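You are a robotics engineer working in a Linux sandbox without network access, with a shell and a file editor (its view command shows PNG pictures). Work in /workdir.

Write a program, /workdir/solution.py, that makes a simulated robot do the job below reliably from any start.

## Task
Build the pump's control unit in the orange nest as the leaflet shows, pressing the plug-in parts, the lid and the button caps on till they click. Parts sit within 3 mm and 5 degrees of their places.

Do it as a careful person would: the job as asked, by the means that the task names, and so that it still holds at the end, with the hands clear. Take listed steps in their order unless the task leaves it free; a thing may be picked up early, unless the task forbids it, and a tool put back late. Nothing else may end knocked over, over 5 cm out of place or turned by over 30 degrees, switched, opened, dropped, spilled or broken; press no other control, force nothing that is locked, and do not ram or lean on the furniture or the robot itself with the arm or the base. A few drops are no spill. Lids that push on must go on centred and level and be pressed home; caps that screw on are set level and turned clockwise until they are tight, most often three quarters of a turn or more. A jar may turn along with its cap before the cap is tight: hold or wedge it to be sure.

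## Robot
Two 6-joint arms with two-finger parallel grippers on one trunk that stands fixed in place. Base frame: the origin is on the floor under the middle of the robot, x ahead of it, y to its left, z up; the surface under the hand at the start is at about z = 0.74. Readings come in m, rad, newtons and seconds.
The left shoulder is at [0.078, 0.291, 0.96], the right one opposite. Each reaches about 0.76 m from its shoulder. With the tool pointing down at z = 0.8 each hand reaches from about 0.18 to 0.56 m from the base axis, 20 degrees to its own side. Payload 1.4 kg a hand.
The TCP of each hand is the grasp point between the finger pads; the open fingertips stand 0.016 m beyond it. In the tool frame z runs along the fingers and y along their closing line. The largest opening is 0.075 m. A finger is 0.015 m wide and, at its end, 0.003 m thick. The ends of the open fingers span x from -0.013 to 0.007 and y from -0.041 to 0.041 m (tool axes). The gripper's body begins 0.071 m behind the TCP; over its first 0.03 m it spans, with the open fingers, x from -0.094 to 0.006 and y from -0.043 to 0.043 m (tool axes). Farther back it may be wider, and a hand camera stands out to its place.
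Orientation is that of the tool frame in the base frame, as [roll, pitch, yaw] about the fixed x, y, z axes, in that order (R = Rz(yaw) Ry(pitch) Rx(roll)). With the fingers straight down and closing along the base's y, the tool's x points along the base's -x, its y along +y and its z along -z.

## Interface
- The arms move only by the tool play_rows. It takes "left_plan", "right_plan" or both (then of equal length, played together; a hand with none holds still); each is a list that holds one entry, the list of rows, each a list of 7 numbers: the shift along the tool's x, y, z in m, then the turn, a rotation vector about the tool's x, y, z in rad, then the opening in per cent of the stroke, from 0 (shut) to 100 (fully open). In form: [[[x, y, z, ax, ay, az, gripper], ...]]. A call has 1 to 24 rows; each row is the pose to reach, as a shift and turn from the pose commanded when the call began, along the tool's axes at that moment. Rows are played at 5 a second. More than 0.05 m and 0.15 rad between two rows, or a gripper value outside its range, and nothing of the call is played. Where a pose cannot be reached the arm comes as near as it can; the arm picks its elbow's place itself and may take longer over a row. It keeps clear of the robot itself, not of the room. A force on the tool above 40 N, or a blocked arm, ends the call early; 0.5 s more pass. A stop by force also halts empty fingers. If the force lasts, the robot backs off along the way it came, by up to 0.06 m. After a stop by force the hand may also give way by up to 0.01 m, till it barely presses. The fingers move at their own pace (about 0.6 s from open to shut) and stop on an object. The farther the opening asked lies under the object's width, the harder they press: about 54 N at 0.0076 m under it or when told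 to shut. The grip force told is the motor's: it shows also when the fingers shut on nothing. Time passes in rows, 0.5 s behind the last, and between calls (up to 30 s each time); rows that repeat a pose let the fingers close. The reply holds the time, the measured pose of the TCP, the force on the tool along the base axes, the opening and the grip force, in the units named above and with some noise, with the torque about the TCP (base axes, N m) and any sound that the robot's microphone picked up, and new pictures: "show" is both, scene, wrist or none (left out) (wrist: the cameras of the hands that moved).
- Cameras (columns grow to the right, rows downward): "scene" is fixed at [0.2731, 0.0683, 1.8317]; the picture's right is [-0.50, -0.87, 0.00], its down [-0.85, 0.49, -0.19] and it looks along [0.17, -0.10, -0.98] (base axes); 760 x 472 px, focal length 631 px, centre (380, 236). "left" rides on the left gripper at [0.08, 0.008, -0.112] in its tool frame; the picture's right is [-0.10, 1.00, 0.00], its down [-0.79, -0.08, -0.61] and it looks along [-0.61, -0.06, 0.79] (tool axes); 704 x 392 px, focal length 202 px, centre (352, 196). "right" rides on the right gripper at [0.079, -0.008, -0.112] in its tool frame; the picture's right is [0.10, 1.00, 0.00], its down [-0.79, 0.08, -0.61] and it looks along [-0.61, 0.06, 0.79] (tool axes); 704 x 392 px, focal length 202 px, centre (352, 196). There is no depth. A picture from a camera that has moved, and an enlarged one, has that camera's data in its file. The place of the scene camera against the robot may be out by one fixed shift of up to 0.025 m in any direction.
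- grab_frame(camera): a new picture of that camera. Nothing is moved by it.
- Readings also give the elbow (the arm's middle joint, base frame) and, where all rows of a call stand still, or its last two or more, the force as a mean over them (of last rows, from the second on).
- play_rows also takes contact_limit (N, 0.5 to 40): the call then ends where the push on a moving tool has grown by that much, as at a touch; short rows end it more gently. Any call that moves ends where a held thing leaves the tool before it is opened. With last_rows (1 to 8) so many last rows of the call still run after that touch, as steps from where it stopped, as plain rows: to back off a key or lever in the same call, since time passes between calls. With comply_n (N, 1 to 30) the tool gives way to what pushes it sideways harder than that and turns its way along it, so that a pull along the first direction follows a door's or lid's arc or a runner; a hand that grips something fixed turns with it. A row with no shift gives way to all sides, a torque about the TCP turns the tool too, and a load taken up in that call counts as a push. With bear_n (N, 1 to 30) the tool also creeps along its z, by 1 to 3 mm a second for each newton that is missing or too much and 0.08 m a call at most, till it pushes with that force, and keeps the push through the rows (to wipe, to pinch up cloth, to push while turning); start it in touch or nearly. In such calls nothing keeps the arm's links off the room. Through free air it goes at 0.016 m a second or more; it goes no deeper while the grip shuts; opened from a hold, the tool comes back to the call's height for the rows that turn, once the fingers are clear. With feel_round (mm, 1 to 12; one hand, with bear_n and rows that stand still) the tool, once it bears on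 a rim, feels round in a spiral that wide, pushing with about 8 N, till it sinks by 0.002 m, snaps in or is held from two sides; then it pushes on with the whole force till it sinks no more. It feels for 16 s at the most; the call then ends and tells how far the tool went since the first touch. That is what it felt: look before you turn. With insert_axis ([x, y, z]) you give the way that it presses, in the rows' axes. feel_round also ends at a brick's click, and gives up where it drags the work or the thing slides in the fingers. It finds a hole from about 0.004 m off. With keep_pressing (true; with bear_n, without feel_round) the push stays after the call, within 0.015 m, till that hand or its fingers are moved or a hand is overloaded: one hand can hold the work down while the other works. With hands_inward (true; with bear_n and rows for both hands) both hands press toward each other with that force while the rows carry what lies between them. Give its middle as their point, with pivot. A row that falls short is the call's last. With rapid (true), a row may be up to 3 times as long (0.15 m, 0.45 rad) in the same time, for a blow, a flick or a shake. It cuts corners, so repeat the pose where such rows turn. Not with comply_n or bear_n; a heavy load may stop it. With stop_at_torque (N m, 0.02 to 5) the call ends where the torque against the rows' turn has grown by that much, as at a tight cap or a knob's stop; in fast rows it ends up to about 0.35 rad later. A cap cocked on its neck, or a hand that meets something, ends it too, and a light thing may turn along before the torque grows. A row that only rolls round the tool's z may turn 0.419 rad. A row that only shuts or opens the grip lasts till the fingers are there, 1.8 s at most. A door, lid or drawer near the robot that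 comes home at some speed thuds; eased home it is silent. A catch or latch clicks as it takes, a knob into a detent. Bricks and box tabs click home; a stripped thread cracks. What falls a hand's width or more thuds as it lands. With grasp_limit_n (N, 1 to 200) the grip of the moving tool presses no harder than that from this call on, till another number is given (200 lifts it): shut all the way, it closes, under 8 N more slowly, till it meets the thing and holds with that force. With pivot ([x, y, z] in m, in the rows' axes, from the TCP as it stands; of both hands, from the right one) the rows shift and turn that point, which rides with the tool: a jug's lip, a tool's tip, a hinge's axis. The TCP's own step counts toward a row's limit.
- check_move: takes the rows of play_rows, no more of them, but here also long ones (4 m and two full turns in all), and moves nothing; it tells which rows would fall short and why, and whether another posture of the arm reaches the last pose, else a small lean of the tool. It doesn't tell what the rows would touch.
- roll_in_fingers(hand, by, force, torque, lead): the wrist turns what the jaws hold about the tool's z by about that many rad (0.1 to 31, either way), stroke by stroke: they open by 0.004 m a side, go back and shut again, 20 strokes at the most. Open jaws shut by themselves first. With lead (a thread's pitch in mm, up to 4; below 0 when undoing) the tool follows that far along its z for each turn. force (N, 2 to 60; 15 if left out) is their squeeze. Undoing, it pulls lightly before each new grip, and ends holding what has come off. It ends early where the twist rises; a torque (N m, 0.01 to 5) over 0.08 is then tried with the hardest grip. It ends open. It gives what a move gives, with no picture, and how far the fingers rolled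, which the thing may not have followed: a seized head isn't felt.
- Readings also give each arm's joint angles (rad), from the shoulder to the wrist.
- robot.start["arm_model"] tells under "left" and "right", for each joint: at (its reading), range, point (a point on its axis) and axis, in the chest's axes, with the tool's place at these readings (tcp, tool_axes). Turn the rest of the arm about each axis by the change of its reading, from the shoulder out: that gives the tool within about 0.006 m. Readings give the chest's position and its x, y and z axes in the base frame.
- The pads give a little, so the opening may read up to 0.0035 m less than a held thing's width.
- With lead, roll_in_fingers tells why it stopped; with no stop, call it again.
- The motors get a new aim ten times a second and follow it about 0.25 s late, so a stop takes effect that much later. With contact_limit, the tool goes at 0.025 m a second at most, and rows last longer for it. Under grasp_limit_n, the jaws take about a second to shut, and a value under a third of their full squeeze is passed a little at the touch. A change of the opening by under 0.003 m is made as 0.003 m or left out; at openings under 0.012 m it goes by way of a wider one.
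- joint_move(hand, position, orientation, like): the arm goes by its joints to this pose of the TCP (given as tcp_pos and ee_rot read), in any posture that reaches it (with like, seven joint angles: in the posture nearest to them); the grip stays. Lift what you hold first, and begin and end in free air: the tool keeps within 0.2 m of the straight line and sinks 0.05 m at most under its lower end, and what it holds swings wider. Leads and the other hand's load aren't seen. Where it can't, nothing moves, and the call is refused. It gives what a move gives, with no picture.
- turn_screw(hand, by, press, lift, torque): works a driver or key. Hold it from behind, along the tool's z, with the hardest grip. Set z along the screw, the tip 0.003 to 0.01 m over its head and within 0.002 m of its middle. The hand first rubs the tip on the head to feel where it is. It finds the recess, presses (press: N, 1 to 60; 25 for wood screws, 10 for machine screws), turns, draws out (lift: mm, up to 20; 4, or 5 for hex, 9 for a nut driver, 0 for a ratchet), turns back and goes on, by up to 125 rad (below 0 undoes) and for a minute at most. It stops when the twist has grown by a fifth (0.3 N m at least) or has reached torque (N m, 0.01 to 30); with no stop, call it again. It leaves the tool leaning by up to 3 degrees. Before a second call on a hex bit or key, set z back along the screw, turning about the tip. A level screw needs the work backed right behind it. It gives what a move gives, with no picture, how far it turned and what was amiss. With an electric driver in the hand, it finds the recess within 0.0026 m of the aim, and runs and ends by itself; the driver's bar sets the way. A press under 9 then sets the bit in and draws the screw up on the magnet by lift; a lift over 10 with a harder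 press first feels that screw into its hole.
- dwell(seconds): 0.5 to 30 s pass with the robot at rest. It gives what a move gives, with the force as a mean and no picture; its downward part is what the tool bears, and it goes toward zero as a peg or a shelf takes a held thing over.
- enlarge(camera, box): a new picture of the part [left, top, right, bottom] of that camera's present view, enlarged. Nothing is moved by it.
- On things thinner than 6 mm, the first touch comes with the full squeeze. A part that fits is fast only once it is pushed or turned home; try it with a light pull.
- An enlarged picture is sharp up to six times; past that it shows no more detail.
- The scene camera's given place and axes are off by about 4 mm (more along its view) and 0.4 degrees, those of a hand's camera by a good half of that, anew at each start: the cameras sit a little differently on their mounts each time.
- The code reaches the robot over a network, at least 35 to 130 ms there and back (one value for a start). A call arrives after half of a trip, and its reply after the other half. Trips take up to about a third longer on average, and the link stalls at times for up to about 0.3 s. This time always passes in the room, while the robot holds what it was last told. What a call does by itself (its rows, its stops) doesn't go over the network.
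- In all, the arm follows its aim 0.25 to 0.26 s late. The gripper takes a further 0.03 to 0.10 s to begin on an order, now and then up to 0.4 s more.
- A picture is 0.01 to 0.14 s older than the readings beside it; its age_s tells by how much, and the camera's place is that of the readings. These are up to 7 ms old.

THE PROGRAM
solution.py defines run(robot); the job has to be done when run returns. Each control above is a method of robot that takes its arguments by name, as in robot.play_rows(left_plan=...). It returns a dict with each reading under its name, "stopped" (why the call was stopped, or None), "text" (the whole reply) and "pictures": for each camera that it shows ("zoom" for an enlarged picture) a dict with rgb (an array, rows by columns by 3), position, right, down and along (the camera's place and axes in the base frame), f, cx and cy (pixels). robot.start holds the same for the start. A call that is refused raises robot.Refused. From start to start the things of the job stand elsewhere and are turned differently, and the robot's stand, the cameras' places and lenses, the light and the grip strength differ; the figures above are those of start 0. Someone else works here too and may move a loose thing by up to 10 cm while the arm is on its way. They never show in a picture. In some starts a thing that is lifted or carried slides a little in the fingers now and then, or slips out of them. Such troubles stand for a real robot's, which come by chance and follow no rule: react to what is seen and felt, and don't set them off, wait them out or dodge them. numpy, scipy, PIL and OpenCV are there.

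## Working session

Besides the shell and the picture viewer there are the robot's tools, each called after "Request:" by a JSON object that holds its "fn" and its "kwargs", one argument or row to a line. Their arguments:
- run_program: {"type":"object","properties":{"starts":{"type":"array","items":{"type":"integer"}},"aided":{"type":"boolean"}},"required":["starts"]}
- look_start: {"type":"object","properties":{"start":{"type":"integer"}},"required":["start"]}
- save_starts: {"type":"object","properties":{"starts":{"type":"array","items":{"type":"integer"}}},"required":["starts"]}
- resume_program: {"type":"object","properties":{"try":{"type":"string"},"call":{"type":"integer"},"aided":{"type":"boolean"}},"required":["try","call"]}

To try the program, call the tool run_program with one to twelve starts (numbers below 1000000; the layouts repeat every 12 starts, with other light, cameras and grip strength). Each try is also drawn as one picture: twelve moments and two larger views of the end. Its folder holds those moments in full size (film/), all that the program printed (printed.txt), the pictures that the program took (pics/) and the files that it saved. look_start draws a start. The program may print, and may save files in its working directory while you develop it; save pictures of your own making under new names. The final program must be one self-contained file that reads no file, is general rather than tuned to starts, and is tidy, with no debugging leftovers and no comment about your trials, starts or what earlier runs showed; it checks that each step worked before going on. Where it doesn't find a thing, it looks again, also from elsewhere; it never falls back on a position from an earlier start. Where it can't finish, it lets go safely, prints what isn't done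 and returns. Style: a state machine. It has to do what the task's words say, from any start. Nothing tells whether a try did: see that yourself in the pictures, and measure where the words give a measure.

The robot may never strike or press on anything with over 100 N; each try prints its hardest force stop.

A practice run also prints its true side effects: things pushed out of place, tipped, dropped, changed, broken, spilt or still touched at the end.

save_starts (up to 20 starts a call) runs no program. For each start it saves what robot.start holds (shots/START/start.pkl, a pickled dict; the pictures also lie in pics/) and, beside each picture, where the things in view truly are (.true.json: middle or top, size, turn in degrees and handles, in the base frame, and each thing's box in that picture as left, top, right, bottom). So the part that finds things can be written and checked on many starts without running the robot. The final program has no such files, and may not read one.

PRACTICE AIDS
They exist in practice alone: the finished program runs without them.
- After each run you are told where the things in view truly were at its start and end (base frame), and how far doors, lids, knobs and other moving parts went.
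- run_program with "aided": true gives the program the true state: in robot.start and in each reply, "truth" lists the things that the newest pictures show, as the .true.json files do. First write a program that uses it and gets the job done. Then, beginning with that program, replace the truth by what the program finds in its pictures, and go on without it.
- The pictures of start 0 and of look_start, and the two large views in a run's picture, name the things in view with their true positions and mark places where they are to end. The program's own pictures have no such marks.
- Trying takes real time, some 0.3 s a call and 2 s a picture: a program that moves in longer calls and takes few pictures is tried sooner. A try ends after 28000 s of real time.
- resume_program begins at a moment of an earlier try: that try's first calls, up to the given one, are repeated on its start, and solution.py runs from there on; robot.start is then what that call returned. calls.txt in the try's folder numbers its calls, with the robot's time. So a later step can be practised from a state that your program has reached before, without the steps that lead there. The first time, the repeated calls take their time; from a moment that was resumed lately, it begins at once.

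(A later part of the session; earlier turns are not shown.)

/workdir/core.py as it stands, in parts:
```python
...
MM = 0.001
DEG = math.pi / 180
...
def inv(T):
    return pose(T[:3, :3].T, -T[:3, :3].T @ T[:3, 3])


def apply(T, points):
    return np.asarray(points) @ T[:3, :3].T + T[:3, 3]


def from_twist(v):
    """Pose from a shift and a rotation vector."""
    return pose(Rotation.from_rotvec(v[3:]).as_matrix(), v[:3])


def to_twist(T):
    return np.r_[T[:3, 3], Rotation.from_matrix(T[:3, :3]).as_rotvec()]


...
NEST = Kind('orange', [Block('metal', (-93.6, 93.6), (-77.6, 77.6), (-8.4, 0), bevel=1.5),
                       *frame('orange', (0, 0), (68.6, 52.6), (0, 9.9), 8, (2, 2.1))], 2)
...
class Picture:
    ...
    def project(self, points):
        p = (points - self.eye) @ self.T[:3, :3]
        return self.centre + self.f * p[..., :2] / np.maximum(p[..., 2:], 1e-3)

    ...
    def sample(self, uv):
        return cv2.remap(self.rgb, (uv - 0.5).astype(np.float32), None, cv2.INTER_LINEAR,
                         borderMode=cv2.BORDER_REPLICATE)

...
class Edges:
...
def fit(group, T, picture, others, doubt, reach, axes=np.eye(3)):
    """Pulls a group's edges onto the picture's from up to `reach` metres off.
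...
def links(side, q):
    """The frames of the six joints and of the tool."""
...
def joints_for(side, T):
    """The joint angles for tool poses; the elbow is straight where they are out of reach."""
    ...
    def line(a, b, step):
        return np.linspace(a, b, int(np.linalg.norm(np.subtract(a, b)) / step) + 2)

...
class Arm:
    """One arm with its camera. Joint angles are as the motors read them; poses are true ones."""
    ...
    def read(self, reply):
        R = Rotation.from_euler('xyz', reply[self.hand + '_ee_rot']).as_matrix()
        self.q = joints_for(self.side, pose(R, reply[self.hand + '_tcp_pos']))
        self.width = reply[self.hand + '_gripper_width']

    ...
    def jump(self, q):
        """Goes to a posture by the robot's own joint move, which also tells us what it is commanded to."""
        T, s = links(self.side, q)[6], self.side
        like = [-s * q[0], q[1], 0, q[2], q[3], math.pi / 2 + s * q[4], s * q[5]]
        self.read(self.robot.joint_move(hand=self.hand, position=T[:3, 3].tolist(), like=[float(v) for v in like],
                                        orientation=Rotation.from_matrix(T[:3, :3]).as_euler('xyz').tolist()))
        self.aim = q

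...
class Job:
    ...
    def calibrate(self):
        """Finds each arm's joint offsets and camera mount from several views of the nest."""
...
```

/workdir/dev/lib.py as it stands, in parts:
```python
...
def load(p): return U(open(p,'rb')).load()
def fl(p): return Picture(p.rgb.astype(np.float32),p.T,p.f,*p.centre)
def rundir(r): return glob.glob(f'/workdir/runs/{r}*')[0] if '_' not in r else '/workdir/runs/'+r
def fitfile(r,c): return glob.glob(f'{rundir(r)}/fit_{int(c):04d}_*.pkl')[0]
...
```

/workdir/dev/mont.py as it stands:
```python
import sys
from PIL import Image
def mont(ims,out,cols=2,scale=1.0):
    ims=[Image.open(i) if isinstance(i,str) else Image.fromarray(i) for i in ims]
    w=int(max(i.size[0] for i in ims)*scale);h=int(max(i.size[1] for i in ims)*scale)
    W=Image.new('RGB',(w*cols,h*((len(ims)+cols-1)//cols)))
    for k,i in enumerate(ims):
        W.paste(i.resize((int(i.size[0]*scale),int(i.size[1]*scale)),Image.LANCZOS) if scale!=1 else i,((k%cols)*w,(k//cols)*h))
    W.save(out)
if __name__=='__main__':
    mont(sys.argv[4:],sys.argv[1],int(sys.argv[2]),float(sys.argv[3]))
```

View /workdir/v/o.png

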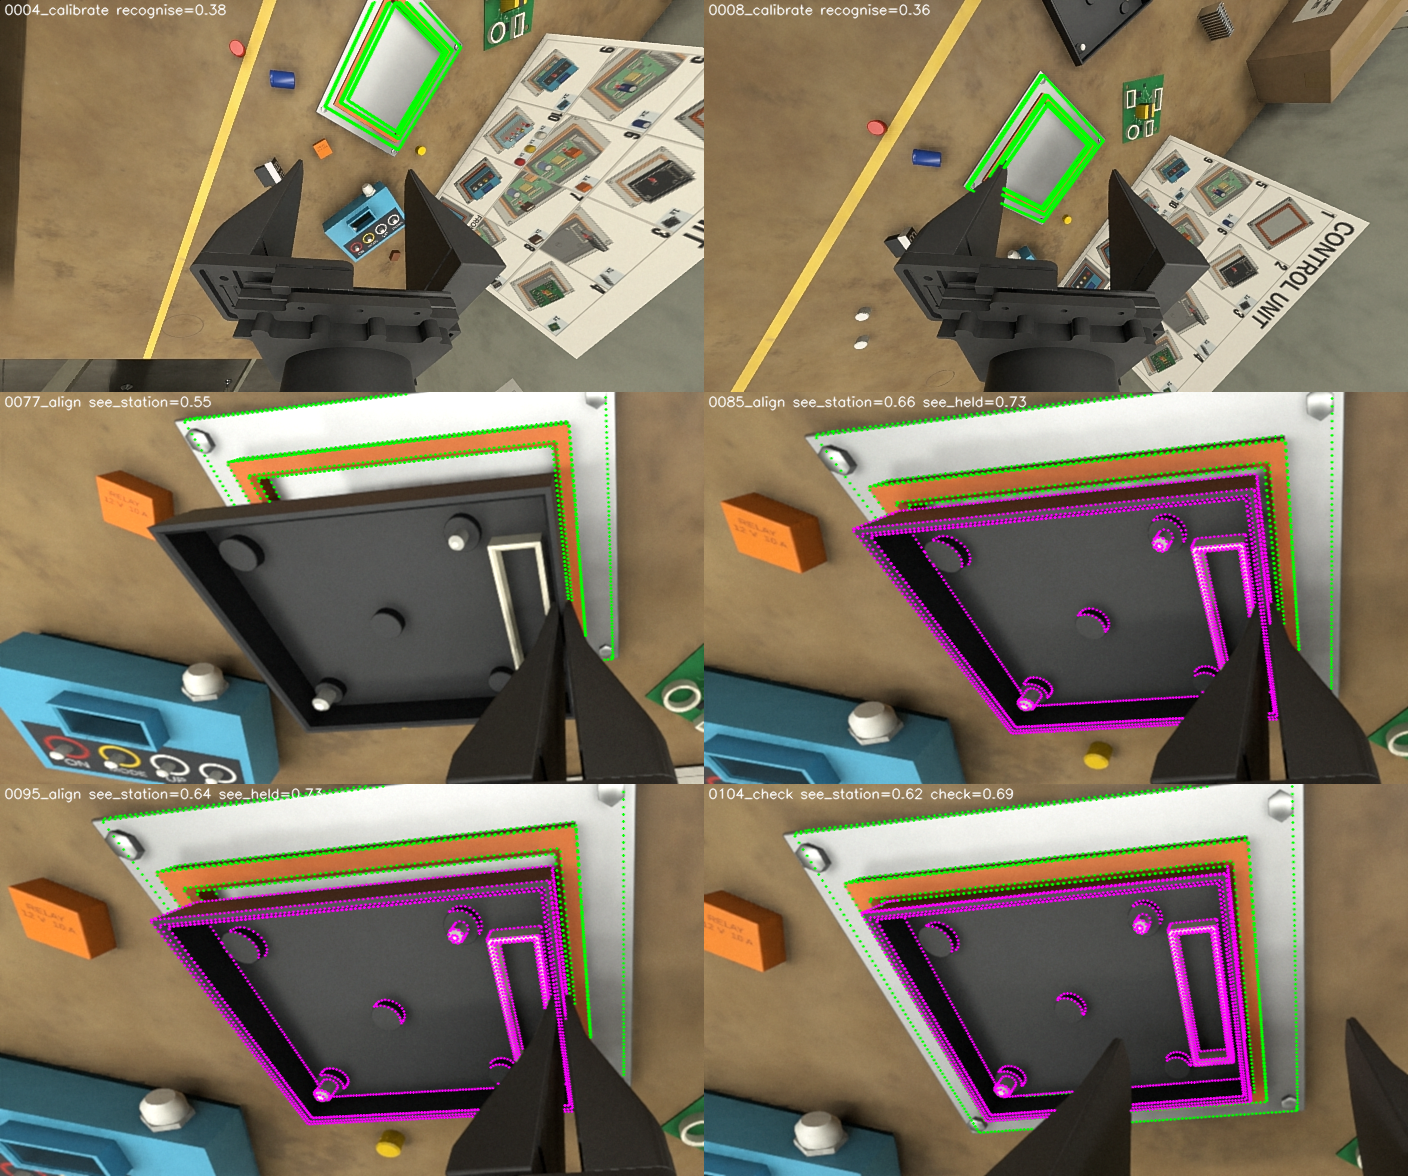

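```bash
cd /workdir && python3 - <<'EOF'
import json,collections
S=collections.defaultdict(set)
for s in range(24):
    for c in ('scene','left','right'):
        for t in json.load(open(f'shots/{s}/pics/000_{c}.true.json'))['things']:
            S[t['name']].add(tuple(t.get('size',[])))
for k,v in S.items(): print(k,sorted(v)[:6])
print(json.load(open('shots/0/pics/000_scene.true.json'))['things'][:3])
EOF
cat dev/t2.py; cat dev/pm.py | head -60
```

```text
black case [(0.136, 0.104, 0.02)]
heat sink [(0.014, 0.06, 0.032)]
circuit board [(0.103, 0.09, 0.028)]
capacitor [(0.02, 0.02, 0.03)]
relay [(0.022, 0.013, 0.024)]
fuse carrier [(0.024, 0.012, 0.019)]
number display [(0.04, 0.022, 0.034)]
blue lid [(0.136, 0.122, 0.046)]
red button cap [(0.016, 0.016, 0.012)]
yellow button cap [(0.016, 0.016, 0.012)]
white button cap [(0.016, 0.016, 0.012)]
[{'name': 'black case', 'centre': [0.447, 0.318, 0.75], 'size': [0.136, 0.104, 0.02], 'yaw': -103.0, 'tilt': 0, 'foot_top_z': [0.74, 0.76], 'box': [161, 305, 248, 389]}, {'name': 'heat sink', 'centre': [0.634, 0.463, 0.756], 'size': [0.014, 0.06, 0.032], 'yaw': 100.0, 'tilt': 0, 'foot_top_z': [0.74, 0.772], 'box': [65, 276, 100, 310]}, {'name': 'circuit board', 'centre': [0.631, 0.285, 0.754], 'size': [0.103, 0.09, 0.028], 'yaw': -40.0, 'tilt': 0, 'foot_top_z': [0.74, 0.767], 'box': [148, 211, 212, 278]}]
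import sys,pickle,time,json;sys.path.insert(0,'/workdir/dev')
for f in ('geo','col','solid','fit','pm'): exec(open(f'/workdir/dev/{f}.py').read())
from mont import mont
np.set_printoptions(precision=4,suppress=True,linewidth=200)
import os
if os.path.exists('/workdir/v/P.pkl'):
    for k,v in pickle.load(open('/workdir/v/P.pkl','rb')).items(): PM[k][1].update(v)
def tool(r,h): return pose(Rotation.from_euler('xyz',r[h+'_ee_rot']).as_matrix(),r[h+'_tcp_pos'])
def fingers(r,h):
    w=r[h+'_gripper_width']*500
    S=[]
    for s in (-1,1):
        for z0,z1,x0,t in ((0,19,-20,8),(-20,0,-40,12),(-40,-20,-60,19),(-65,-40,-95,28)):
            S.append(Box('hidden',(x0,10),sorted((s*(w-3),s*(w+t))),(z0,z1)))
    S.append(Box('hidden',(-95,10),(-65,65),(-85,-58)))
    return (S,tool(r,h))
V={}
for s in (2,4,8,10):
  L=pickle.load(open(f'/workdir/runs/006_start{s}/log.pkl','rb'))
  for name,h,T,r,t,z in L:
    if name not in PM: continue
    mk,P=PM[name];S=mk(P);pic=mkpic(z)
    c=np.mean(extent(S),0);oth=[fingers(r,h)]
    G=[]
    for dy in (range(-24,25,4) if name=='nest' else (-6,-3,0,3,6)):
        R=rot('z',(t['yaw']+dy)*DEG)@(rot('y',90*DEG) if name=='capacitor' else rot('x',t['tilt']*DEG*(1 if name=='number display' else -1)))
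        G.append(pose(R,t['centre']-R@c))
    res=search(S,G,pic,oth,0.05 if name=='nest' else 0.022)
    if not res: continue
    sc,X,ray,old=res[0]
    X=shifted(X,ray*old[2]/ray[2]-old)
    X,info,share=fit(S,X,[pic],oth,(X,info6(0.008,0.06)),0.016 if name=='nest' else 0.008)
    V.setdefault(name,[]).append([pic,X,oth,share,s,h,r,t])
for k in V: print(k,np.round([v[3] for v in V[k]],2))
def good(k): 
    m=np.percentile([v[3] for v in V[k]],70);return [v for v in V[k] if v[3]>0.85*m]
FIX={'nest':['a'],'black case':[],'circuit board':[],'blue lid':['h'],'heat sink':['b'],'capacitor':['h','r'],'relay':['h','a','b'],'fuse carrier':['a','b'],'number display':[],'white button cap':['r']}
for k in V:
    mk,P=PM[k];G=good(k);print('==',k,len(G))
    for reach in (5,3,3.0001): ba(mk,P,G,[x for x in P if x not in FIX[k]],3,reach=int(reach),verbose=reach==3.0001)
pickle.dump({k:PM[k][1] for k in PM},open('/workdir/v/P.pkl','wb'))
pickle.dump({k:[v[1:2]+v[3:] for v in V[k]] for k in V},open('/workdir/v/V.pkl','wb'))
def show(spec,out,cols=2,sc=1): mont([draw(good(k)[i][0],PM[k][0](PM[k][1]),good(k)[i][1],good(k)[i][2]) for k,i in spec],out,cols,sc)
show([('nest',1),('black case',2),('circuit board',3),('circuit board',12),('blue lid',2),('blue lid',11)],'/workdir/v/a.png')
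# parametric models for the bundle adjustment
Box=Block
def frame(col,cx,cy,a,b,z0,z1,w,c=0,d=0):
    X,Y=(cx-a-w,cx+a+w),(cy-b-w,cy+b+w);x,y=(cx-a,cx+a),(cy-b,cy+b)
    if not c: return [Box(col,X,Y,(z0,z1),Box(col,x,y,(z0,z1)))]
    return [Box(col,X,Y,(z0,z1-d),Box(col,x,y,(z0,z1-d))),Box(col,X,Y,(z1-d,z1),Box(col,x,y,(z1-d,z1),flare=c))]
def m_case(p):
    S=[Box('black',(-68,68),(-52,52),(0,p['fl']))]+frame('black',0,0,68-p['w'],52-p['w'],p['fl'],p['h'],p['w'],p['c'],p['d'])+frame('white',p['px'],p['py'],p['pa'],p['pb'],p['fl'],p['ph'],p['pw'],p['pc'],p['pd'])
    for x,y in ((-1,-1),(-1,1),(1,-1),(1,1),(0,0)):
        c=(p['bx']+x*p['ba'],y*p['bb'])
        S.append(Drum('black',c,p['br'],(p['fl'],p['bh'])))
        r=p['gr'] if x>0 else p['gs']
        if x*y>0: S+= [Drum('white',c,r,(p['bh'],p['gh'])),Drum('white',c,r,(p['gh'],p['th']),flare=-p['tr'])]
    return S
P_case=dict(h=20,w=3,c=1.3,d=1.5,fl=3,px=-52,py=0,pa=7.4,pb=30.4,ph=12,pw=2.2,pc=1,pd=1.2,bx=10.5,ba=43.5,bb=36,br=6,bh=8,gr=3.2,gs=2.4,gh=16,tr=1.5,th=18)
def m_board(p):
    t=p['t']
    S=[Box('green',(-51.5,51.5),(-p['b'],p['b']),(0,t))]
    for k in 'rfd': S+=frame('white',p[k+'x'],p[k+'y'],p[k+'a'],p[k+'b'],t,p['sh'],p['w'],p['c'],p['d'])
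    c=(p['cx'],p['cy']);z=p['ch']-p['d']
    S.append(Drum('white',c,p['cr']+p['cw'],(t,z),Drum('white',c,p['cr'],(t,z))))
    S.append(Drum('white',c,p['cr']+p['cw'],(z,p['ch']),Drum('white',c,p['cr'],(z,p['ch']),flare=p['c'])))
    S.append(Box('yellow',(p['tx']-p['ta'],p['tx']+p['ta']),(p['ty']-p['tb'],p['ty']+p['tb']),(t,p['th']),bevel=1))
    S.append(Box('black',(p['tx']-p['ka'],p['tx']+p['ka']),(p['ty']-p['kb'],p['ty']+p['kb']),(t,p['kh']),bevel=0.6))
    return S
P_board=dict(t=1.8,b=45,rx=-24.5,ry=-34,ra=11.3,rb=6.8,fx=35.5,fy=12,fa=12.3,fb=6.3,dx=-12.5,dy=28,da=16.3,db=6.3,sh=8.8,w=2.1,c=1,d=1.2,cx=33.5,cy=-27,cr=10.3,cw=2.6,ch=8.8,tx=-0.5,ty=-8,ta=11,tb=10,th=25.8,ka=12.3,kb=3.8,kh=27.3)
def m_nest(p):
    return [Box('metal',(-p['A'],p['A']),(-p['B'],p['B']),(-p['t'],0),bevel=1.5)]+frame('orange',0,0,p['a'],p['b'],0,p['h'],p['w'],p['c'],p['d'])
P_nest=dict(A=94,B=78,t=8,a=68.6,b=52.6,h=10,w=8,c=2,d=2.5)
def m_lid(p):
    h=p['h']
    S=[Box('blue',(-68,68),(-52,52),(p['z0'],h)),Box('blue',(-64.6,64.6),(-48.6,48.6),(0,p['z0'])),
       *frame('blue',p['wx'],p['wy'],p['wa'],p['wb'],h,p['wh'],p['ww']),
       Box('hidden',(p['wx']-p['wa'],p['wx']+p['wa']),(p['wy']-p['wb'],p['wy']+p['wb']),(h,p['wh']-2)),
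       Box('black',(-p['la'],p['la']),(p['l0'],p['l1']),(h,h+0.2)),
       Box('hidden',(26,50),(52,71),(h-26,h-2))]
    for k in (-1.5,-0.5,0.5,1.5): S+=[Drum('white',(k*p['sp'],p['sy']),p['sr'],(h,p['sh']-p['sd'])),Drum('white',(k*p['sp'],p['sy']),p['sr'],(p['sh']-p['sd'],p['sh']),flare=-p['sc'])]
    return S
P_lid=dict(h=35,z0=5.9,wx=-2,wy=28,wa=21.7,wb=12.8,wh=46,ww=2.3,la=61.8,l0=-46.8,l1=2.8,sp=30,sy=-20,sr=3.8,sh=44,sd=1.2,sc=1.2)
def m_sink(p):
    a,b,h=p['a'],p['b'],p['h']
    S=[Box('metal',(-p['c'],p['c']),(-b,b),(0,h))]
    n=11
    for k in range(n):
        y=-b+(2*b-p['t'])*k/(n-1);S.append(Box('metal',(-a,a),(y,y+p['t']),(0,h)))
    return S
P_sink=dict(a=7,b=30,h=32,c=2,t=1.8)
def m_cap(p): return [Drum('navy',(0,0),p['r'],(0,p['h']),bevel=p['v'])]
P_cap=dict(r=10,h=30,v=1.0)
def m_relay(p): return [Box('orange',(-p['a'],p['a']),(-p['b'],p['b']),(0,p['h']),bevel=p['v'])]
P_relay=dict(a=11,b=6.5,h=24,v=0.6)
def m_fuse(p): return [Box('brown',(-p['a'],p['a']),(-p['b'],p['b']),(0,p['h']),bevel=p['v'])]
P_fuse=dict(a=12,b=6,h=19,v=0.6)
def m_disp(p): return [Box('black',(-p['a'],p['a']),(-p['b'],p['b']),(0,p['h']),bevel=0.5),Box('white',(-20,20),(-p['B'],p['B']),(p['h'],p['H']),bevel=0.5),Box('black',(-p['fa'],p['fa']),(-p['fb'],p['fb']),(p['H'],p['H']+0.1))]
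P_disp=dict(a=16,b=6,h=23,B=11,H=33.8,fa=19.8,fb=10.8)
def m_btn(p): return [Drum('white',(0,0),p['r'],(0,p['h']-p['d'])),Drum('white',(0,0),p['r'],(p['h']-p['d'],p['h']),flare=-p['c'])]
P_btn=dict(r=8,h=12,c=1.2,d=1.2)
PM={'black case':(m_case,P_case),'circuit board':(m_board,P_board),'nest':(m_nest,P_nest),'blue lid':(m_lid,P_lid),'heat sink':(m_sink,P_sink),'capacitor':(m_cap,P_cap),'relay':(m_relay,P_relay),'fuse carrier':(m_fuse,P_fuse),'number display':(m_disp,P_disp),'white button cap':(m_btn,P_btn)}
def mkpic(p,white=None):
    C=pose(np.array([p['right'],p['down'],p['along']]).T,p['position'])
```

```bash
cd /workdir && cat > dev/t8.py <<'EOF'
from lib import *
ims=[]
for r,calls in (('009_start0',(18,26,41,49)),('009_start3',None)):
    calls=calls or [int(os.path.basename(f)[4:8]) for f in sorted(glob.glob(rundir(r)+'/fit_*calibrate.pkl'))][-9::4][:2]
    for c in calls:
        pic,fs=load(fitfile(r,c));pic=fl(pic);f=fs[-1]
        T,sh=fit([(NEST.solids[1:],np.eye(4))],f[6][0],pic,f[2]+[(NEST.solids[:1],f[6][0])],(5,5,5,1,1,1),2*MM)
        print(c,sh,to_twist(inv(f[6][0])@T)*1000)
        x,y=np.meshgrid(np.arange(-110,110,1/3),np.arange(90,-90,-1/3))
        im=np.clip(pic.sample(pic.project(apply(T,np.stack([x,y,0*x],-1)*MM))),0,255).astype('uint8').copy()
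        for v in (-100,-95,-90,90,95,100): cv2.line(im,(int((v+110)*3),200),(int((v+110)*3),340),(0,255,0),1)
        for v in (-80,-75,75,80): cv2.line(im,(200,int((90-v)*3)),(400,int((90-v)*3)),(0,255,0),1)
        ims.append(im)
mont(ims,'/workdir/v/o.png',3,0.8)
EOF
cd dev && python3 t8.py
```

```text
18 0.7015974361486865 [-0.54  0.55 -0.54  1.76  3.46  1.93]
26 0.7033544605292408 [-0.07  0.19 -0.41  2.15 -1.   -0.24]
41 0.7271719676682349 [ 0.06 -0.07  0.21 -0.39 -1.73 -0.65]
49 0.7835222453346715 [ 0.05  0.03 -0.05  0.11 -0.8   0.21]
31 0.8987645096388434 [ 0.16 -0.05  0.14 -3.08  0.21  0.5 ]
41 0.7912740394084017 [ 0.05 -0.03  0.13  0.36 -1.11 -0.38]
```

View /workdir/v/o.png

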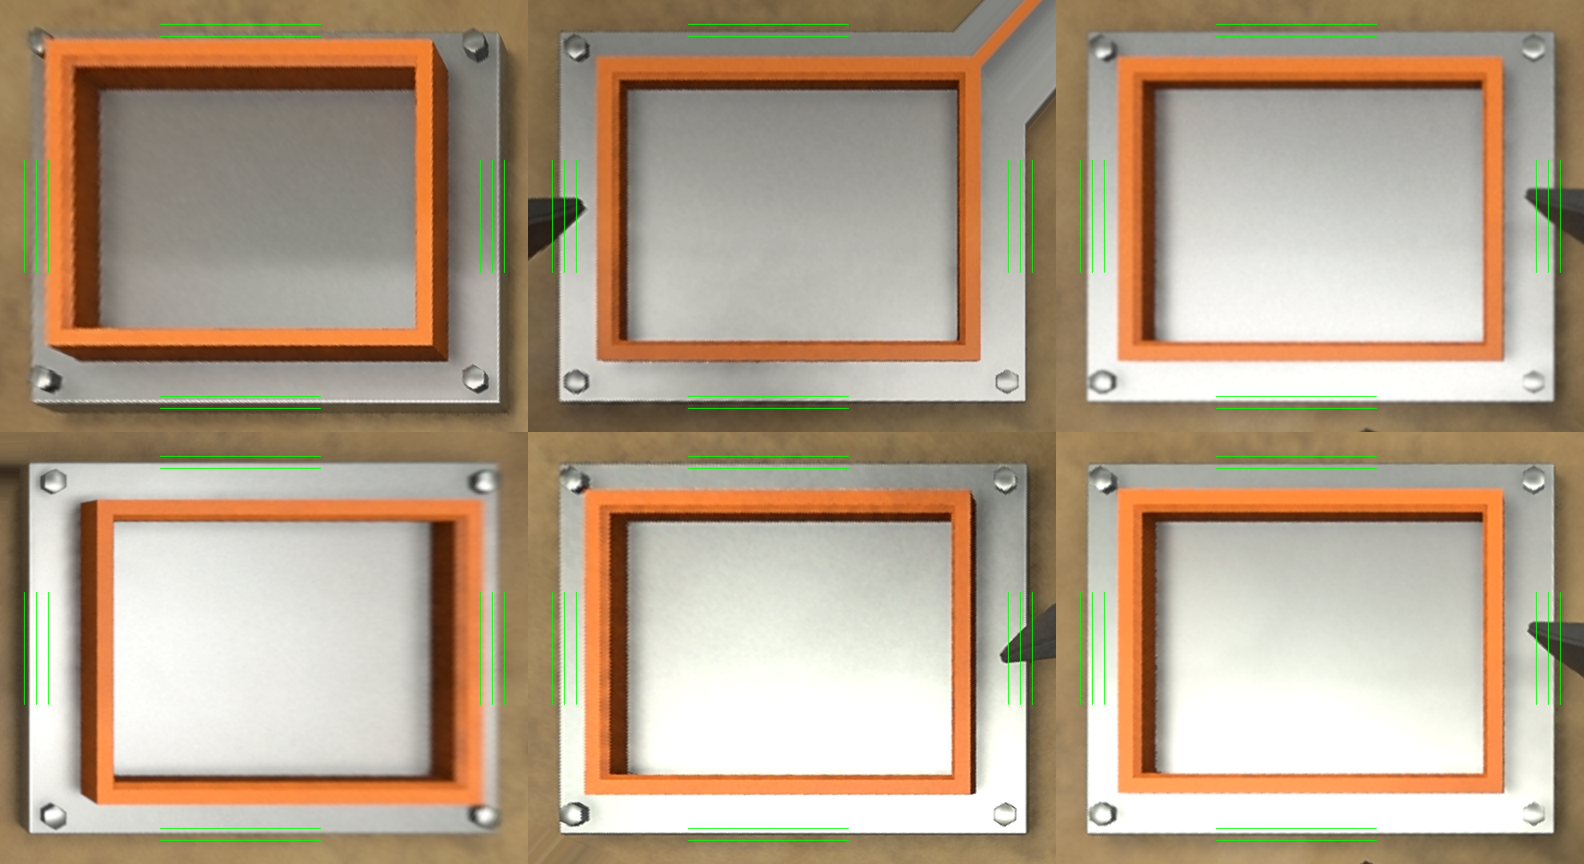

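```bash
cd /workdir && grep -v "calibrate/" runs/009_start3/printed.txt | cut -c1-200 | head -70
```

```text
[0 0s 0r] prepare 
[2 3s 3r] calibrate 
      fit 4 recognise/metal=0.41
      fit 6 recognise/metal=0.12
      fit 8 recognise/metal=0.36
      fit 10 recognise/metal=0.39
      fit 12 recognise/metal=0.28
      fit 14 recognise/metal=0.57
      fit 15 find_fingers/hidden=0.76
      fit 35 recognise/metal=0.67
      fit 36 find_fingers/hidden=0.81
       left [-0.13  0.13  0.73  2.99  1.34 -2.24] [ 0.4   0.75  1.51  4.94  1.62 -2.93]
       right [ 0.46  0.37  0.33  3.6  -1.27 -2.57] [ 1.5  -0.38 -1.7  -3.08 -2.4  -0.24]
       nest [504.71 102.49 748.4 ] -90.1 14 rms [1.39 1.73 1.18] [0.21 0.25 0.21]
[52 114s 130r] survey 
      fit 56 recognise/blue=0.69 recognise/black=0.50
      fit 54 recognise/green=0.59
[66 142s 170r] next_part 
[66 142s 170r] plan case
      left w=3 [304 372 770] tilt 5 q [ 12  20 133  19  -5 -39] -> SEAT [502 169 778] tilt 5 q [-15  58  63  50   0  18]
[66 142s 172r] pick case
      fit 68 find_again/black=0.74
[73 165s 191r] carry case
      fit 76 see_held/black=0.79
[76 169s 200r] align case
      fit 77 see_station/metal=0.70
   off [1.11 0.35 9.  ] [ 0.46  1.63 -0.11] gap 0.5
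      fit 95 see_station/metal=0.63 see_held/black=0.79
   off [-0.01  2.43  9.01] [ 0.62  1.11 -0.19] gap 4.8
      fit 112 see_station/metal=0.61 see_held/black=0.79
   off [-0.52 -1.95  9.01] [ 0.04  0.41 -0.03] gap 1.7
      fit 129 see_station/metal=0.56 see_held/black=0.76
   off [-0.14 -0.53  9.02] [-0.08  0.66  0.02] gap 4.6
   lowered [-0.33 -0.99  0.75] [-0.58  0.7   0.07] []
   6 N [-2.   -0.2  -1.55] [-0.43  1.28  0.1 ] []
      fit 132 see_station/metal=0.58 see_held/black=0.79
[134 227s 272r] press case
   10 N [-2.79 -0.61 -3.53] [-0.4   1.86  0.09] []
[139 236s 280r] check case
case: check [-0.55 -0.73  0.85] [-0.02  0.2   0.04] 0.8
      fit 141 see_station/metal=0.56 check/black=0.80
[141 237s 282r] next_part case
[141 237s 282r] look heat sink
      fit 143 recognise/metal=0.04
[144 240s 289r] look heat sink
      fit 146 recognise/metal=0.06
[147 244s 294r] look heat sink
      fit 151 recognise/metal=0.02
[152 255s 306r] look heat sink
      fit 154 recognise/metal=0.05
[155 259s 313r] look heat sink
      fit 157 recognise/metal=0.12
[158 263s 320r] look heat sink
      fit 160 recognise/metal=0.11
[161 268s 327r] look heat sink
      fit 163 recognise/metal=0.05
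[164 272s 335r] look heat sink
      fit 166 recognise/metal=0.02
[167 277s 343r] look heat sink
      fit 169 recognise/metal=0.05
[170 280s 350r] look heat sink
      fit 172 recognise/metal=0.00
[173 284s 357r] look heat sink
      fit 175 recognise/metal=0.06
[176 288s 363r] look heat sink
      fit 180 recognise/metal=0.74
[180 300s 375r] plan heat sink
      left w=60 [458 489 763] tilt -5 q [ 20  60  64  55   2 -43] -> SEAT [504 156 774] tilt -5 q [-24  61  60  57   3 -63]
[180 300s 376r] pick heat sink
      fit 183 find_again/metal=0.49
```

```bash
cd /workdir/dev && cat > t9.py <<'EOF'
from lib import *
r,c0,c1=sys.argv[1],int(sys.argv[2]),int(sys.argv[3])
job=load(f'{rundir(r)}/state_{c0:04d}.pkl')[0];arm=job.arm
L,_=load(rundir(r)+'/log.pkl')
h=arm.hand;C=links(arm.side,arm.aim)[6];q0=arm.q;a0=arm.aim
for n,name,kw,rep in L:
    if c0<n<=c1 and name=='play_rows':
        rows=kw[h+'_plan'][0];C=C@from_twist(np.array(rows[-1][:6]));aim=joints_for(arm.side,C)
        arm.read(rep);j=np.array(rep[h+'_joint angles']);s=arm.side
        qj=np.array([-s*j[0],j[1],j[3],j[4],s*(j[5]-np.pi/2),s*j[6]])
        print(n,len(rows),'%.1f'%rep['clock'],'daim',np.degrees(aim-a0),'dq',np.degrees(arm.q-q0),'aim-q',np.degrees(aim-arm.q),'F',rep[h+'_contact_force'])
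        q0=arm.q;a0=aim
EOF
python3 t9.py 009_start3 76 116 | sed 's/  */ /g'
```

```text
78 8 172.6 daim [ 1. 2.18 7.43 -11.07 -2.94 -1.27] dq [ 0.45 1.97 6.35 -10.33 -2.19 -0.59] aim-q [ 0.18 0.67 -0. -0.08 -0.78 -0.11] F [-0.3, -0.1, 0.8]
79 2 173.7 daim [-0.11 -1.82 0.51 0. 1.4 0.66] dq [ 0.01 -0.19 0.24 0.01 0.44 0.22] aim-q [ 0.07 -0.96 0.27 -0.09 0.18 0.33] F [3.1, -0.5, -0.7]
80 2 174.7 daim [-0. -0.08 -0.81 -0. -1.14 -0.88] dq [-0.07 0.01 -0.14 0.24 -0.06 -0.16] aim-q [ 0.14 -1.05 -0.41 -0.33 -0.9 -0.39] F [-0.8, 0.0, -0.7]
81 2 175.7 daim [-0.06 0. -0.24 0.05 0.06 0.91] dq [ 0. -0.08 -0.11 -0.3 -0.32 0.38] aim-q [ 0.07 -0.97 -0.54 0.03 -0.51 0.15] F [-1.2, 0.5, -1.3]
82 2 176.7 daim [-0. -0.27 1.05 -0. 1.14 -0.95] dq [ 0.03 -0.14 0.49 -0.22 0.71 -0.55] aim-q [ 0.04 -1.1 0.01 0.25 -0.08 -0.25] F [1.1, -1.1, -1.6]
83 2 177.7 daim [ 0. -0.05 -0.02 -0.1 -1.27 0.98] dq [ 0.06 -0.06 0.02 0.16 -0.7 0.36] aim-q [-0.02 -1.1 -0.03 -0.01 -0.65 0.36] F [1.4, -0.7, -0.9]
84 2 178.6 daim [ 0. 0.54 -0.81 -0. 0.17 -0.94] dq [-0.02 0.02 -0.09 -0.03 -0.01 -0.27] aim-q [-0. -0.58 -0.75 0.02 -0.46 -0.31] F [-0.8, -0.3, -0.9]
85 2 179.6 daim [ 0. 0.02 -0.08 0. 0. 0.88] dq [-0.04 0.07 -0.12 0.05 0.05 0.27] aim-q [ 0.04 -0.63 -0.71 -0.03 -0.51 0.3 ] F [-0.6, -0.4, -1.2]
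86 2 180.6 daim [ 0. -0.46 0.27 -0. 0.89 -0.12] dq [ 0.02 -0.08 0.02 0.02 0.25 -0.03] aim-q [ 0.02 -1. -0.46 -0.05 0.13 0.21] F [0.4, 0.0, -1.4]
87 2 181.6 daim [ 0. 0.44 -0.27 0. -1.13 -0.75] dq [-0.02 -0.01 0.13 -0.18 -0.28 -0.32] aim-q [ 0.04 -0.55 -0.86 0.12 -0.73 -0.22] F [0.0, -0.1, -0.9]
88 2 182.5 daim [-0. -0.51 0.42 -0. 1.08 0.97] dq [ 0.01 -0.26 0.2 -0.15 0.43 0.37] aim-q [ 0.03 -0.8 -0.65 0.27 -0.07 0.39] F [2.1, -0.7, -1.1]
89 2 183.5 daim [ 0. 0.3 0.2 -0.12 -1.13 -0.84] dq [-0.04 0.05 0.14 -0.04 -0.47 -0. ] aim-q [ 0.06 -0.56 -0.58 0.19 -0.74 -0.45] F [-0.4, -0.8, -0.2]
90 2 184.5 daim [-0. 0.05 -0.2 -0.04 1.13 -0.15] dq [-0.03 0.14 -0.33 0.26 0.7 -0.38] aim-q [ 0.09 -0.64 -0.45 -0.11 -0.31 -0.22] F [-2.5, 0.5, -0.1]
91 2 185.4 daim [-0.02 0.14 -0.21 0. -1.12 1.03] dq [ 0.02 -0.1 -0.6 -0.15 -0.48 0.52] aim-q [ 0.06 -0.41 -0.07 0.04 -0.94 0.29] F [0.0, 0.7, -1.3]
92 2 186.4 daim [ 0. -0. 1.12 0. 0.2 -0.96] dq [ 0.11 0.07 0.89 0.07 -0.26 -0.34] aim-q [-0.05 -0.48 0.17 -0.03 -0.47 -0.32] F [-1.1, -0.4, 0.0]
93 2 187.4 daim [ 0. 0. -0.96 0. -0. 0.16] dq [-0.06 -0.04 -0.51 0.14 -0. -0.08] aim-q [ 0. -0.44 -0.29 -0.16 -0.47 -0.09] F [1.7, -0.2, -1.7]
94 2 188.4 daim [ 0. 1.19 0.09 -0. 0.65 0.66] dq [-0.06 0.25 0.21 -0.04 0.46 0.3 ] aim-q [ 0.07 0.5 -0.41 -0.12 -0.28 0.27] F [-1.9, -0.7, -0.3]
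96 2 189.7 daim [ 0.84 -1.59 0.24 0. -2.31 -1.25] dq [ 0.61 -0.07 -0.15 0.16 -1.83 -0.67] aim-q [ 0.29 -1.02 -0.01 -0.28 -0.76 -0.3 ] F [2.0, 0.3, -1.4]
97 2 190.7 daim [-0.19 0.43 -0. 0.01 1.33 1. ] dq [ 0. 0.07 0.11 -0.4 0.79 0.37] aim-q [ 0.11 -0.66 -0.12 0.13 -0.21 0.33] F [1.5, -0.3, -0.9]
98 2 191.7 daim [ 0. -0.58 0.78 -0. -1.12 -0.95] dq [-0.03 0.12 -0.2 0.5 -0.48 -0.28] aim-q [ 0.13 -1.36 0.85 -0.37 -0.86 -0.34] F [1.2, -0.6, -1.3]
99 2 192.7 daim [-0.03 0.12 -0.67 0.09 1.18 0.98] dq [-0.02 -0.21 0.44 -0.34 0.49 0.23] aim-q [ 0.13 -1.03 -0.26 0.07 -0.17 0.4 ] F [1.5, -0.5, -1.0]
100 2 193.6 daim [-0.02 -0.09 -0.25 -0. -1.04 -0.91] dq [ 0.01 0.06 -0.46 0.37 -0.58 -0.28] aim-q [ 0.1 -1.18 -0.05 -0.3 -0.64 -0.23] F [-1.1, 0.7, -2.0]
101 2 194.6 daim [-0. 0.57 -0.28 0.03 1.15 0.91] dq [ 0.04 0.06 -0.09 -0.51 0.72 0.42] aim-q [ 0.05 -0.68 -0.24 0.24 -0.21 0.26] F [0.1, -0.1, -2.1]
102 2 195.6 daim [-0. -0.62 1.42 -0.09 -1.24 -0.97] dq [ 0.05 -0.16 1.25 -0.16 -0.84 -0.44] aim-q [ 0.01 -1.13 -0.07 0.3 -0.61 -0.28] F [0.4, -0.7, -0.5]
103 2 196.6 daim [-0. -0.12 -0.92 -0.16 1.05 0.87] dq [-0.04 -0.11 -0.08 0.15 0.35 0.26] aim-q [ 0.05 -1.15 -0.91 0. 0.09 0.33] F [-1.2, 0.5, -1.4]
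104 2 197.5 daim [ 0. 0.43 -0.27 -0. -0.21 -0.89] dq [ 0.02 -0.06 -0.37 -0.08 -0.01 -0.32] aim-q [ 0.03 -0.65 -0.82 0.08 -0.11 -0.23] F [0.6, -1.8, -1.7]
105 2 198.5 daim [-0. 0. 0.06 0. -0.01 0.92] dq [ 0. 0.01 0.05 -0.04 0.16 0.28] aim-q [ 0.03 -0.66 -0.81 0.12 -0.28 0.41] F [0.8, 0.5, -1.4]
106 2 199.5 daim [ 0. 0. -0.06 -0. -0.74 -0.87] dq [ 0.01 -0.05 0.01 0.05 -0.49 -0.4 ] aim-q [ 0.02 -0.61 -0.88 0.07 -0.54 -0.07] F [-1.0, -1.1, -1.7]
107 2 200.5 daim [ 0. 0. -0.14 0. 1.11 0.98] dq [-0.08 0.14 -0.27 0.16 0.87 0.57] aim-q [ 0.1 -0.74 -0.75 -0.09 -0.29 0.34] F [0.5, -0.1, -0.9]
108 2 201.4 daim [-0. 0.03 -0.03 0. -1.03 -0.9 ] dq [ 0.01 -0. 0. -0.04 -0.63 -0.28] aim-q [ 0.09 -0.71 -0.78 -0.05 -0.68 -0.28] F [-1.1, -0.2, -0.8]
109 2 202.4 daim [-0. -0.47 0.3 -0. 1.1 0.93] dq [-0.02 -0.15 0.12 -0.08 0.58 0.4 ] aim-q [ 0.11 -1.04 -0.6 0.03 -0.16 0.25] F [0.2, 0.0, -1.9]
110 2 203.4 daim [-0. 0.34 -0.14 0. -1.08 -0.98] dq [ 0.03 0.09 -0.05 0.05 -0.62 -0.35] aim-q [ 0.08 -0.78 -0.69 -0.02 -0.62 -0.38] F [0.1, -0.4, -2.2]
111 2 204.4 daim [-0. 0.09 -0.18 -0. 1.07 0.18] dq [ 0.02 -0.03 -0.64 -0.04 0.59 -0.24] aim-q [ 0.06 -0.67 -0.24 0.02 -0.14 0.04] F [-0.5, 0.3, -0.8]
113 2 205.6 daim [ 0.51 -0. 1.05 -0. -1.74 0. ] dq [ 0.28 0.03 0.08 0.11 -1.08 0.04] aim-q [ 0.28 -0.69 0.73 -0.09 -0.8 -0. ] F [-0.8, -0.6, -1.2]
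114 2 206.6 daim [-0.16 0. -0.04 0. 1.14 -0. ] dq [ 0.07 -0.09 0.17 -0.12 0.24 -0.08] aim-q [ 0.05 -0.61 0.53 0.03 0.1 0.07] F [1.7, -0.4, -0.9]
115 2 207.5 daim [-0. 0. 0.12 -0. -1.17 0. ] dq [-0.05 0.06 0.43 0.17 -0.38 -0.02] aim-q [ 0.11 -0.67 0.22 -0.14 -0.69 0.09] F [0.3, -0.7, -1.8]
116 2 208.5 daim [ 0. 0. -1.01 -0. 1.22 -0. ] dq [ 0.03 -0.08 0.31 -0.28 0.68 0.06] aim-q [ 0.07 -0.58 -1.11 0.14 -0.15 0.03] F [-0.8, -0.6, -1.5]
```

```bash
cd /workdir/dev && python3 - <<'EOF'
from lib import *
L,_=load(rundir('009_start3')+'/log.pkl')
for n,name,kw,rep in L:
    if 100<=n<=112 and 'left_tcp_pos' in rep: print(n,name,rep['left_tcp_pos'],rep['left_ee_rot'],rep['left_joint angles'],rep['right_tcp_pos'],rep['right_ee_rot'],rep['right_joint angles'])
print(L[111][3].keys())
EOF
```

```text
100 play_rows [0.5195, 0.1601, 0.7959] [-3.044, 0.15, -3.103] [0.251, 0.972, 0.0, 1.119, 0.88, 1.52, 0.286] [0.2968, -0.4455, 1.0462] [-3.138, 0.238, 2.593] [-0.55, 0.003, 0.0, 1.545, 1.358, 1.574, 0.0]
101 play_rows [0.5226, 0.1615, 0.7956] [-3.052, 0.162, -3.094] [0.251, 0.972, 0.0, 1.119, 0.869, 1.534, 0.295] [0.2968, -0.4455, 1.0462] [-3.138, 0.238, 2.593] [-0.55, 0.003, 0.0, 1.545, 1.358, 1.574, 0.0]
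102 play_rows [0.5165, 0.1613, 0.7919] [-3.044, 0.143, -3.102] [0.251, 0.97, 0.0, 1.138, 0.867, 1.518, 0.29] [0.2966, -0.4457, 1.0459] [-3.138, 0.237, 2.592] [-0.55, 0.002, 0.0, 1.545, 1.358, 1.574, 0.0]
103 play_rows [0.5168, 0.1617, 0.793] [-3.049, 0.145, -3.098] [0.251, 0.969, 0.0, 1.138, 0.871, 1.525, 0.293] [0.2967, -0.4456, 1.0459] [-3.138, 0.237, 2.594] [-0.55, 0.002, 0.0, 1.545, 1.358, 1.574, 0.0]
104 play_rows [0.5193, 0.1614, 0.795] [-3.047, 0.154, -3.103] [0.251, 0.967, 0.0, 1.131, 0.869, 1.525, 0.286] [0.2966, -0.4456, 1.0459] [-3.138, 0.237, 2.594] [-0.55, 0.002, 0.0, 1.545, 1.358, 1.574, 0.0]
105 play_rows [0.5193, 0.1617, 0.7947] [-3.049, 0.154, -3.098] [0.251, 0.969, 0.0, 1.131, 0.869, 1.525, 0.29] [0.2966, -0.4456, 1.0459] [-3.138, 0.237, 2.594] [-0.55, 0.002, 0.0, 1.545, 1.358, 1.574, 0.0]
106 play_rows [0.5188, 0.1608, 0.7952] [-3.042, 0.152, -3.105] [0.251, 0.969, 0.0, 1.131, 0.869, 1.518, 0.284] [0.2966, -0.4456, 1.0459] [-3.138, 0.237, 2.594] [-0.55, 0.002, 0.0, 1.545, 1.358, 1.574, 0.0]
107 play_rows [0.5197, 0.162, 0.795] [-3.055, 0.155, -3.096] [0.251, 0.969, 0.0, 1.131, 0.869, 1.532, 0.293] [0.2965, -0.4456, 1.0459] [-3.138, 0.237, 2.594] [-0.55, 0.002, 0.0, 1.545, 1.358, 1.574, 0.0]
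108 play_rows [0.5194, 0.1605, 0.7952] [-3.045, 0.153, -3.101] [0.253, 0.967, 0.0, 1.129, 0.869, 1.524, 0.29] [0.2965, -0.4456, 1.0459] [-3.138, 0.237, 2.594] [-0.55, 0.002, 0.0, 1.545, 1.358, 1.574, 0.0]
109 play_rows [0.5199, 0.1616, 0.7957] [-3.053, 0.157, -3.094] [0.251, 0.967, 0.0, 1.129, 0.869, 1.531, 0.295] [0.2965, -0.4456, 1.0459] [-3.138, 0.237, 2.594] [-0.55, 0.002, 0.0, 1.545, 1.358, 1.574, 0.0]
110 play_rows [0.5193, 0.1604, 0.7954] [-3.044, 0.153, -3.1] [0.251, 0.967, 0.0, 1.129, 0.869, 1.522, 0.29] [0.2965, -0.4456, 1.0459] [-3.138, 0.237, 2.594] [-0.55, 0.002, 0.0, 1.545, 1.358, 1.574, 0.0]
111 play_rows [0.5234, 0.1615, 0.7981] [-3.051, 0.168, -3.103] [0.251, 0.967, 0.0, 1.119, 0.869, 1.532, 0.286] [0.2965, -0.4456, 1.0459] [-3.138, 0.237, 2.594] [-0.55, 0.002, 0.0, 1.545, 1.358, 1.574, 0.0]
dict_keys(['stopped', '1.82 times; it has an f, cx and cy of its own', 'truth'])
```

```bash
cd /workdir/dev && cat ex5.py; sed -n 1,60p ../runs/008_start2/printed.txt | cut -c1-200
```

```text
import pickle
LOG=[]
AX=[2,1,1,1,0,2]
def fk(h,q):
    s=SIDE[h];T=pose(rot('z',-s*q[0]),[0.06,0.3*s,0.96])
    T=T@pose(rot('y',q[1]),[0.02,0,0])@pose(rot('y',q[2]-np.pi/2),[0,0,0.264])@pose(rot('y',q[3]-np.pi/2),[0.245,0,0.06])
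    return T@pose(rot('x',s*(q[4]-np.pi/2)),[0,0,-0.074])@pose(rot('z',s*q[5]))@pose(DOWN,[-0.044,0,-0.1663])
def run(robot):
    np.set_printoptions(precision=2,suppress=True,linewidth=200)
    h='left';st={}
    def jm(T):
        q=ik(h,T);assert ok(q),q;st['c']=T
        return robot.joint_move(hand=h,position=T[:3,3].tolist(),orientation=Ro.from_matrix(T[:3,:3]).as_euler('xyz').tolist(),like=q7(q))
    def rows(Ts,g=0,tag='',**kw):
        R=[]
        for T in Ts:
            D=inv(st['c'])@T;R.append([*D[:3,3].tolist(),*Ro.from_matrix(D[:3,:3]).as_rotvec().tolist(),g])
        r=robot.play_rows(**{h+'_plan':[R]},**kw);st['c']=Ts[-1]
        LOG.append((tag,Ts[-1],r));return r
    def rep(tag,r):
        M=tool(r,h);print(tag,r['clock'],'cmd',st['c'][:3,3]*1000,'p',M[:3,3]*1000,'dq',np.degrees(ik(h,M)-ik(h,st['c'])),'F',r[h+'_contact_force'],r.get(h+'_mean force'),r['stopped'])
    for T0 in (pose(rot('y',-0.15)@DOWN,[0.5,0.4,0.83]),pose(rot('x',0.6)@rot('z',1.4)@DOWN,[0.36,0.4,0.83])):
        r=jm(T0);rep('jm',r)
        for k in range(2):
            r=robot.dwell(seconds=1+4*k);rep('dwell',r)
        q0=ik(h,T0)
        for j in range(6):
            for a in [0.5,1,1.5,2,2.5,2.6,2.7,2.2,1.7,1.2,0.7,0.2,-0.3,-0.8,-0.9,-1,0]:
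                q=q0.copy();q[j]+=math.radians(a)
                r=rows([fk(h,q)],tag=('stair',j,a))
    T0=pose(rot('y',-0.15)@DOWN,[0.5,0.42,0.78]);r=jm(T0);rep('jm',r)
    for dz in list(range(-10,-90,-6))+[-60,-30,0]:
        T=T0.copy();T[2,3]+=dz/1000;r=rows([T]*3,tag=('press',dz));rep('press',r)
        if r['stopped']: print(r['text']);break
    pickle.dump(LOG,open('log.pkl','wb'))
jm 1.5 cmd [500. 400. 830.] p [498.1 403.  833.5] dq [-0.36 -0.82  0.64 -0.11  0.25  0.26] F [-2.1, 0.6, -0.5] None None
dwell 3.0 cmd [500. 400. 830.] p [498.2 403.  833.5] dq [-0.36 -0.79  0.59 -0.09  0.25  0.26] F [-1.7, -0.9, 0.4] [-1.03, -0.48, -0.01] None
dwell 8.6 cmd [500. 400. 830.] p [498.5 402.8 833.5] dq [-0.32 -0.73  0.48 -0.04  0.24  0.18] F [-0.4, -0.4, -0.2] [-1.3, -0.18, 0.0] None
jm 90.6 cmd [360. 400. 830.] p [359.8 400.  828.1] dq [-0.33  0.59 -0.48  0.36 -0.64 -0.35] F [1.0, 1.1, 0.0] None None
dwell 92.2 cmd [360. 400. 830.] p [359.  399.9 827.1] dq [-0.32  0.62 -0.24  0.16 -0.62 -0.3 ] F [1.4, -0.9, -0.2] [1.2, 0.17, -0.2] None
dwell 97.8 cmd [360. 400. 830.] p [358.8 399.8 827. ] dq [-0.29  0.69 -0.3   0.31 -0.58 -0.2 ] F [1.7, -0.5, 0.3] [0.93, 0.15, -0.23] None
jm 179.3 cmd [500. 420. 780.] p [499.7 418.4 783.3] dq [ 0.29 -0.73  0.58 -0.12  0.37  0.33] F [-2.8, -0.6, 0.2] None None
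press 180.5 cmd [500. 420. 770.] p [499.1 418.4 774.5] dq [ 0.3  -0.54 -0.06  0.79  0.42  0.26] F [-0.8, 0.0, -0.9] [-1.01, -0.47, 0.34] None
press 181.6 cmd [500. 420. 764.] p [500.9 419.2 770.1] dq [ 0.24 -0.67 -0.22  0.68  0.38  0.27] F [-0.6, -1.6, -0.8] [-0.45, -0.11, 0.33] None
press 182.8 cmd [500. 420. 758.] p [502.4 419.8 764.8] dq [ 0.2  -0.57 -0.61  0.8   0.32  0.18] F [0.3, 0.0, -0.2] [0.15, -0.36, 0.5] None
press 184.0 cmd [500. 420. 752.] p [502.6 419.7 758.7] dq [ 0.21 -0.65 -0.43  0.59  0.29  0.19] F [0.4, -0.3, 1.0] [-0.37, -0.16, 0.12] None
press 185.2 cmd [500. 420. 746.] p [503.1 420.1 755.1] dq [ 0.2  -0.94 -0.47  0.79  0.37  0.19] F [0.2, -0.3, 2.8] [-0.2, -0.29, 2.62] None
press 186.4 cmd [500. 420. 740.] p [503.  420.3 754.9] dq [ 0.18 -1.62 -0.61  1.6   0.37  0.17] F [0.3, -0.6, 5.6] [-0.23, -0.37, 4.92] None
press 187.6 cmd [500. 420. 734.] p [503.  420.3 754.6] dq [ 0.18 -2.3  -0.72  2.4   0.37  0.17] F [-1.1, -0.4, 6.8] [-0.92, -0.47, 7.55] None
press 188.8 cmd [500. 420. 728.] p [502.9 420.  754.6] dq [ 0.21 -3.07 -0.73  3.18  0.37  0.2 ] F [-2.1, -1.3, 9.3] [-2.7, -0.97, 8.93] None
press 190.0 cmd [500. 420. 722.] p [502.9 420.1 754.4] dq [ 0.2  -3.79 -0.79  3.96  0.37  0.19] F [-3.1, -1.1, 13.0] [-2.88, -1.61, 11.59] None
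press 191.2 cmd [500. 420. 716.] p [502.9 420.1 754.1] dq [ 0.17 -4.39 -1.06  4.96  0.29  0.15] F [-3.6, -1.5, 14.3] [-3.86, -1.33, 14.06] None
press 192.3 cmd [500. 420. 710.] p [503.  420.3 753.8] dq [ 0.16 -5.   -1.3   5.93  0.31  0.14] F [-5.7, -2.2, 16.8] [-5.53, -1.87, 16.93] None
press 193.5 cmd [500. 420. 704.] p [503.  420.3 753.5] dq [ 0.16 -5.77 -1.24  6.63  0.31  0.14] F [-5.2, -0.8, 20.1] [-6.18, -2.51, 18.88] None
press 194.7 cmd [500. 420. 698.] p [503.  420.4 753.3] dq [ 0.15 -6.27 -1.71  7.9   0.34  0.19] F [-7.7, -2.7, 21.2] [-6.95, -2.21, 22.04] None
press 195.9 cmd [500. 420. 692.] p [503.1 420.2 753. ] dq [ 0.19 -6.95 -1.8   8.78  0.37  0.22] F [-8.2, -3.0, 22.9] [-7.17, -2.08, 23.8] None
press 197.0 cmd [500. 420. 720.] p [503.1 420.3 754.1] dq [ 0.17 -3.43 -1.92  5.26  0.34  0.2 ] F [-1.0, -1.0, 14.1] [-1.12, -0.74, 15.02] None
press 198.2 cmd [500. 420. 750.] p [503.1 420.2 755.4] dq [ 0.17 -0.1  -1.18  1.08  0.31  0.21] F [2.5, 0.3, 4.3] [2.16, 0.07, 4.16] None
press 199.4 cmd [500. 420. 780.] p [496.6 418.5 771.6] dq [ 0.16  1.04  0.14 -0.12  0.28  0.21] F [0.0, 0.0, -0.6] [0.91, 0.0, -0.49] None
```

```bash
cd /workdir && cat > dev/ex6.py <<'EOF'
import pickle
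def run(robot):
    np.set_printoptions(precision=2,suppress=True,linewidth=200)
    arm=Arm(robot,'left');rng=np.random.default_rng(1);LOG=[]
    def play(path):
        start=inv(links(arm.side,arm.aim)[6])
        rows=[[*to_twist(start@links(arm.side,q)[6]).tolist(),100.] for q in path]
        r=robot.play_rows(left_plan=[rows]);arm.aim=path[-1]
        j=np.array(r['left_joint angles']);s=1
        return np.array([-s*j[0],j[1],j[3],j[4],s*(j[5]-np.pi/2),s*j[6]])
    q0=np.radians([-15,40,75,45,5,15.])
    arm.jump(q0)
    S={'ramp6':[1.5,1.5,1.25,1,.75,.5,.25,0],'step1.5':[1.5,1.5,1.5,0],'step2.2':[1,2.2,2.2,2.2,0],
       'ramp16':[1.5,1.5]+list(np.linspace(1.5,0,17)),'expo':[2,2,1,.5,.25,.12,0.06,0],'two':[2,2,1,0],
       'dither':[1.5,1.5,-1.2,-1.2,1,1,-.8,-.8,.65,.65,-.5,-.5,.4,.4,-.3,-.3,0],'buzz':[1.2,-1.2]*3+[1,-.9,.8,-.7,.6,-.5,.4,-.3,0],
       'over':[2,2,0.5,-0.6,0]}
    for name,prof in S.items():
        E=[]
        for k in range(14):
            t=q0+rng.uniform(-.7,.7,6)*DEG;d=np.array([1,1,-1,1,1,1])*(1 if k%2 else -1)
            q=play([t+d*a*DEG for a in prof])
            E.append(np.degrees(q-t)*d);LOG.append((name,t,d,q))
        E=np.array(E)
        print(name,'+',E[1::2].mean(0),'-',E[::2].mean(0),'sd',np.sqrt((E[1::2].var(0,ddof=1)+E[::2].var(0,ddof=1))/2),flush=True)
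    pickle.dump(LOG,open('log.pkl','wb'))
EOF
cat core.py dev/ex6.py > solution.py
```

```text
(no output)
```

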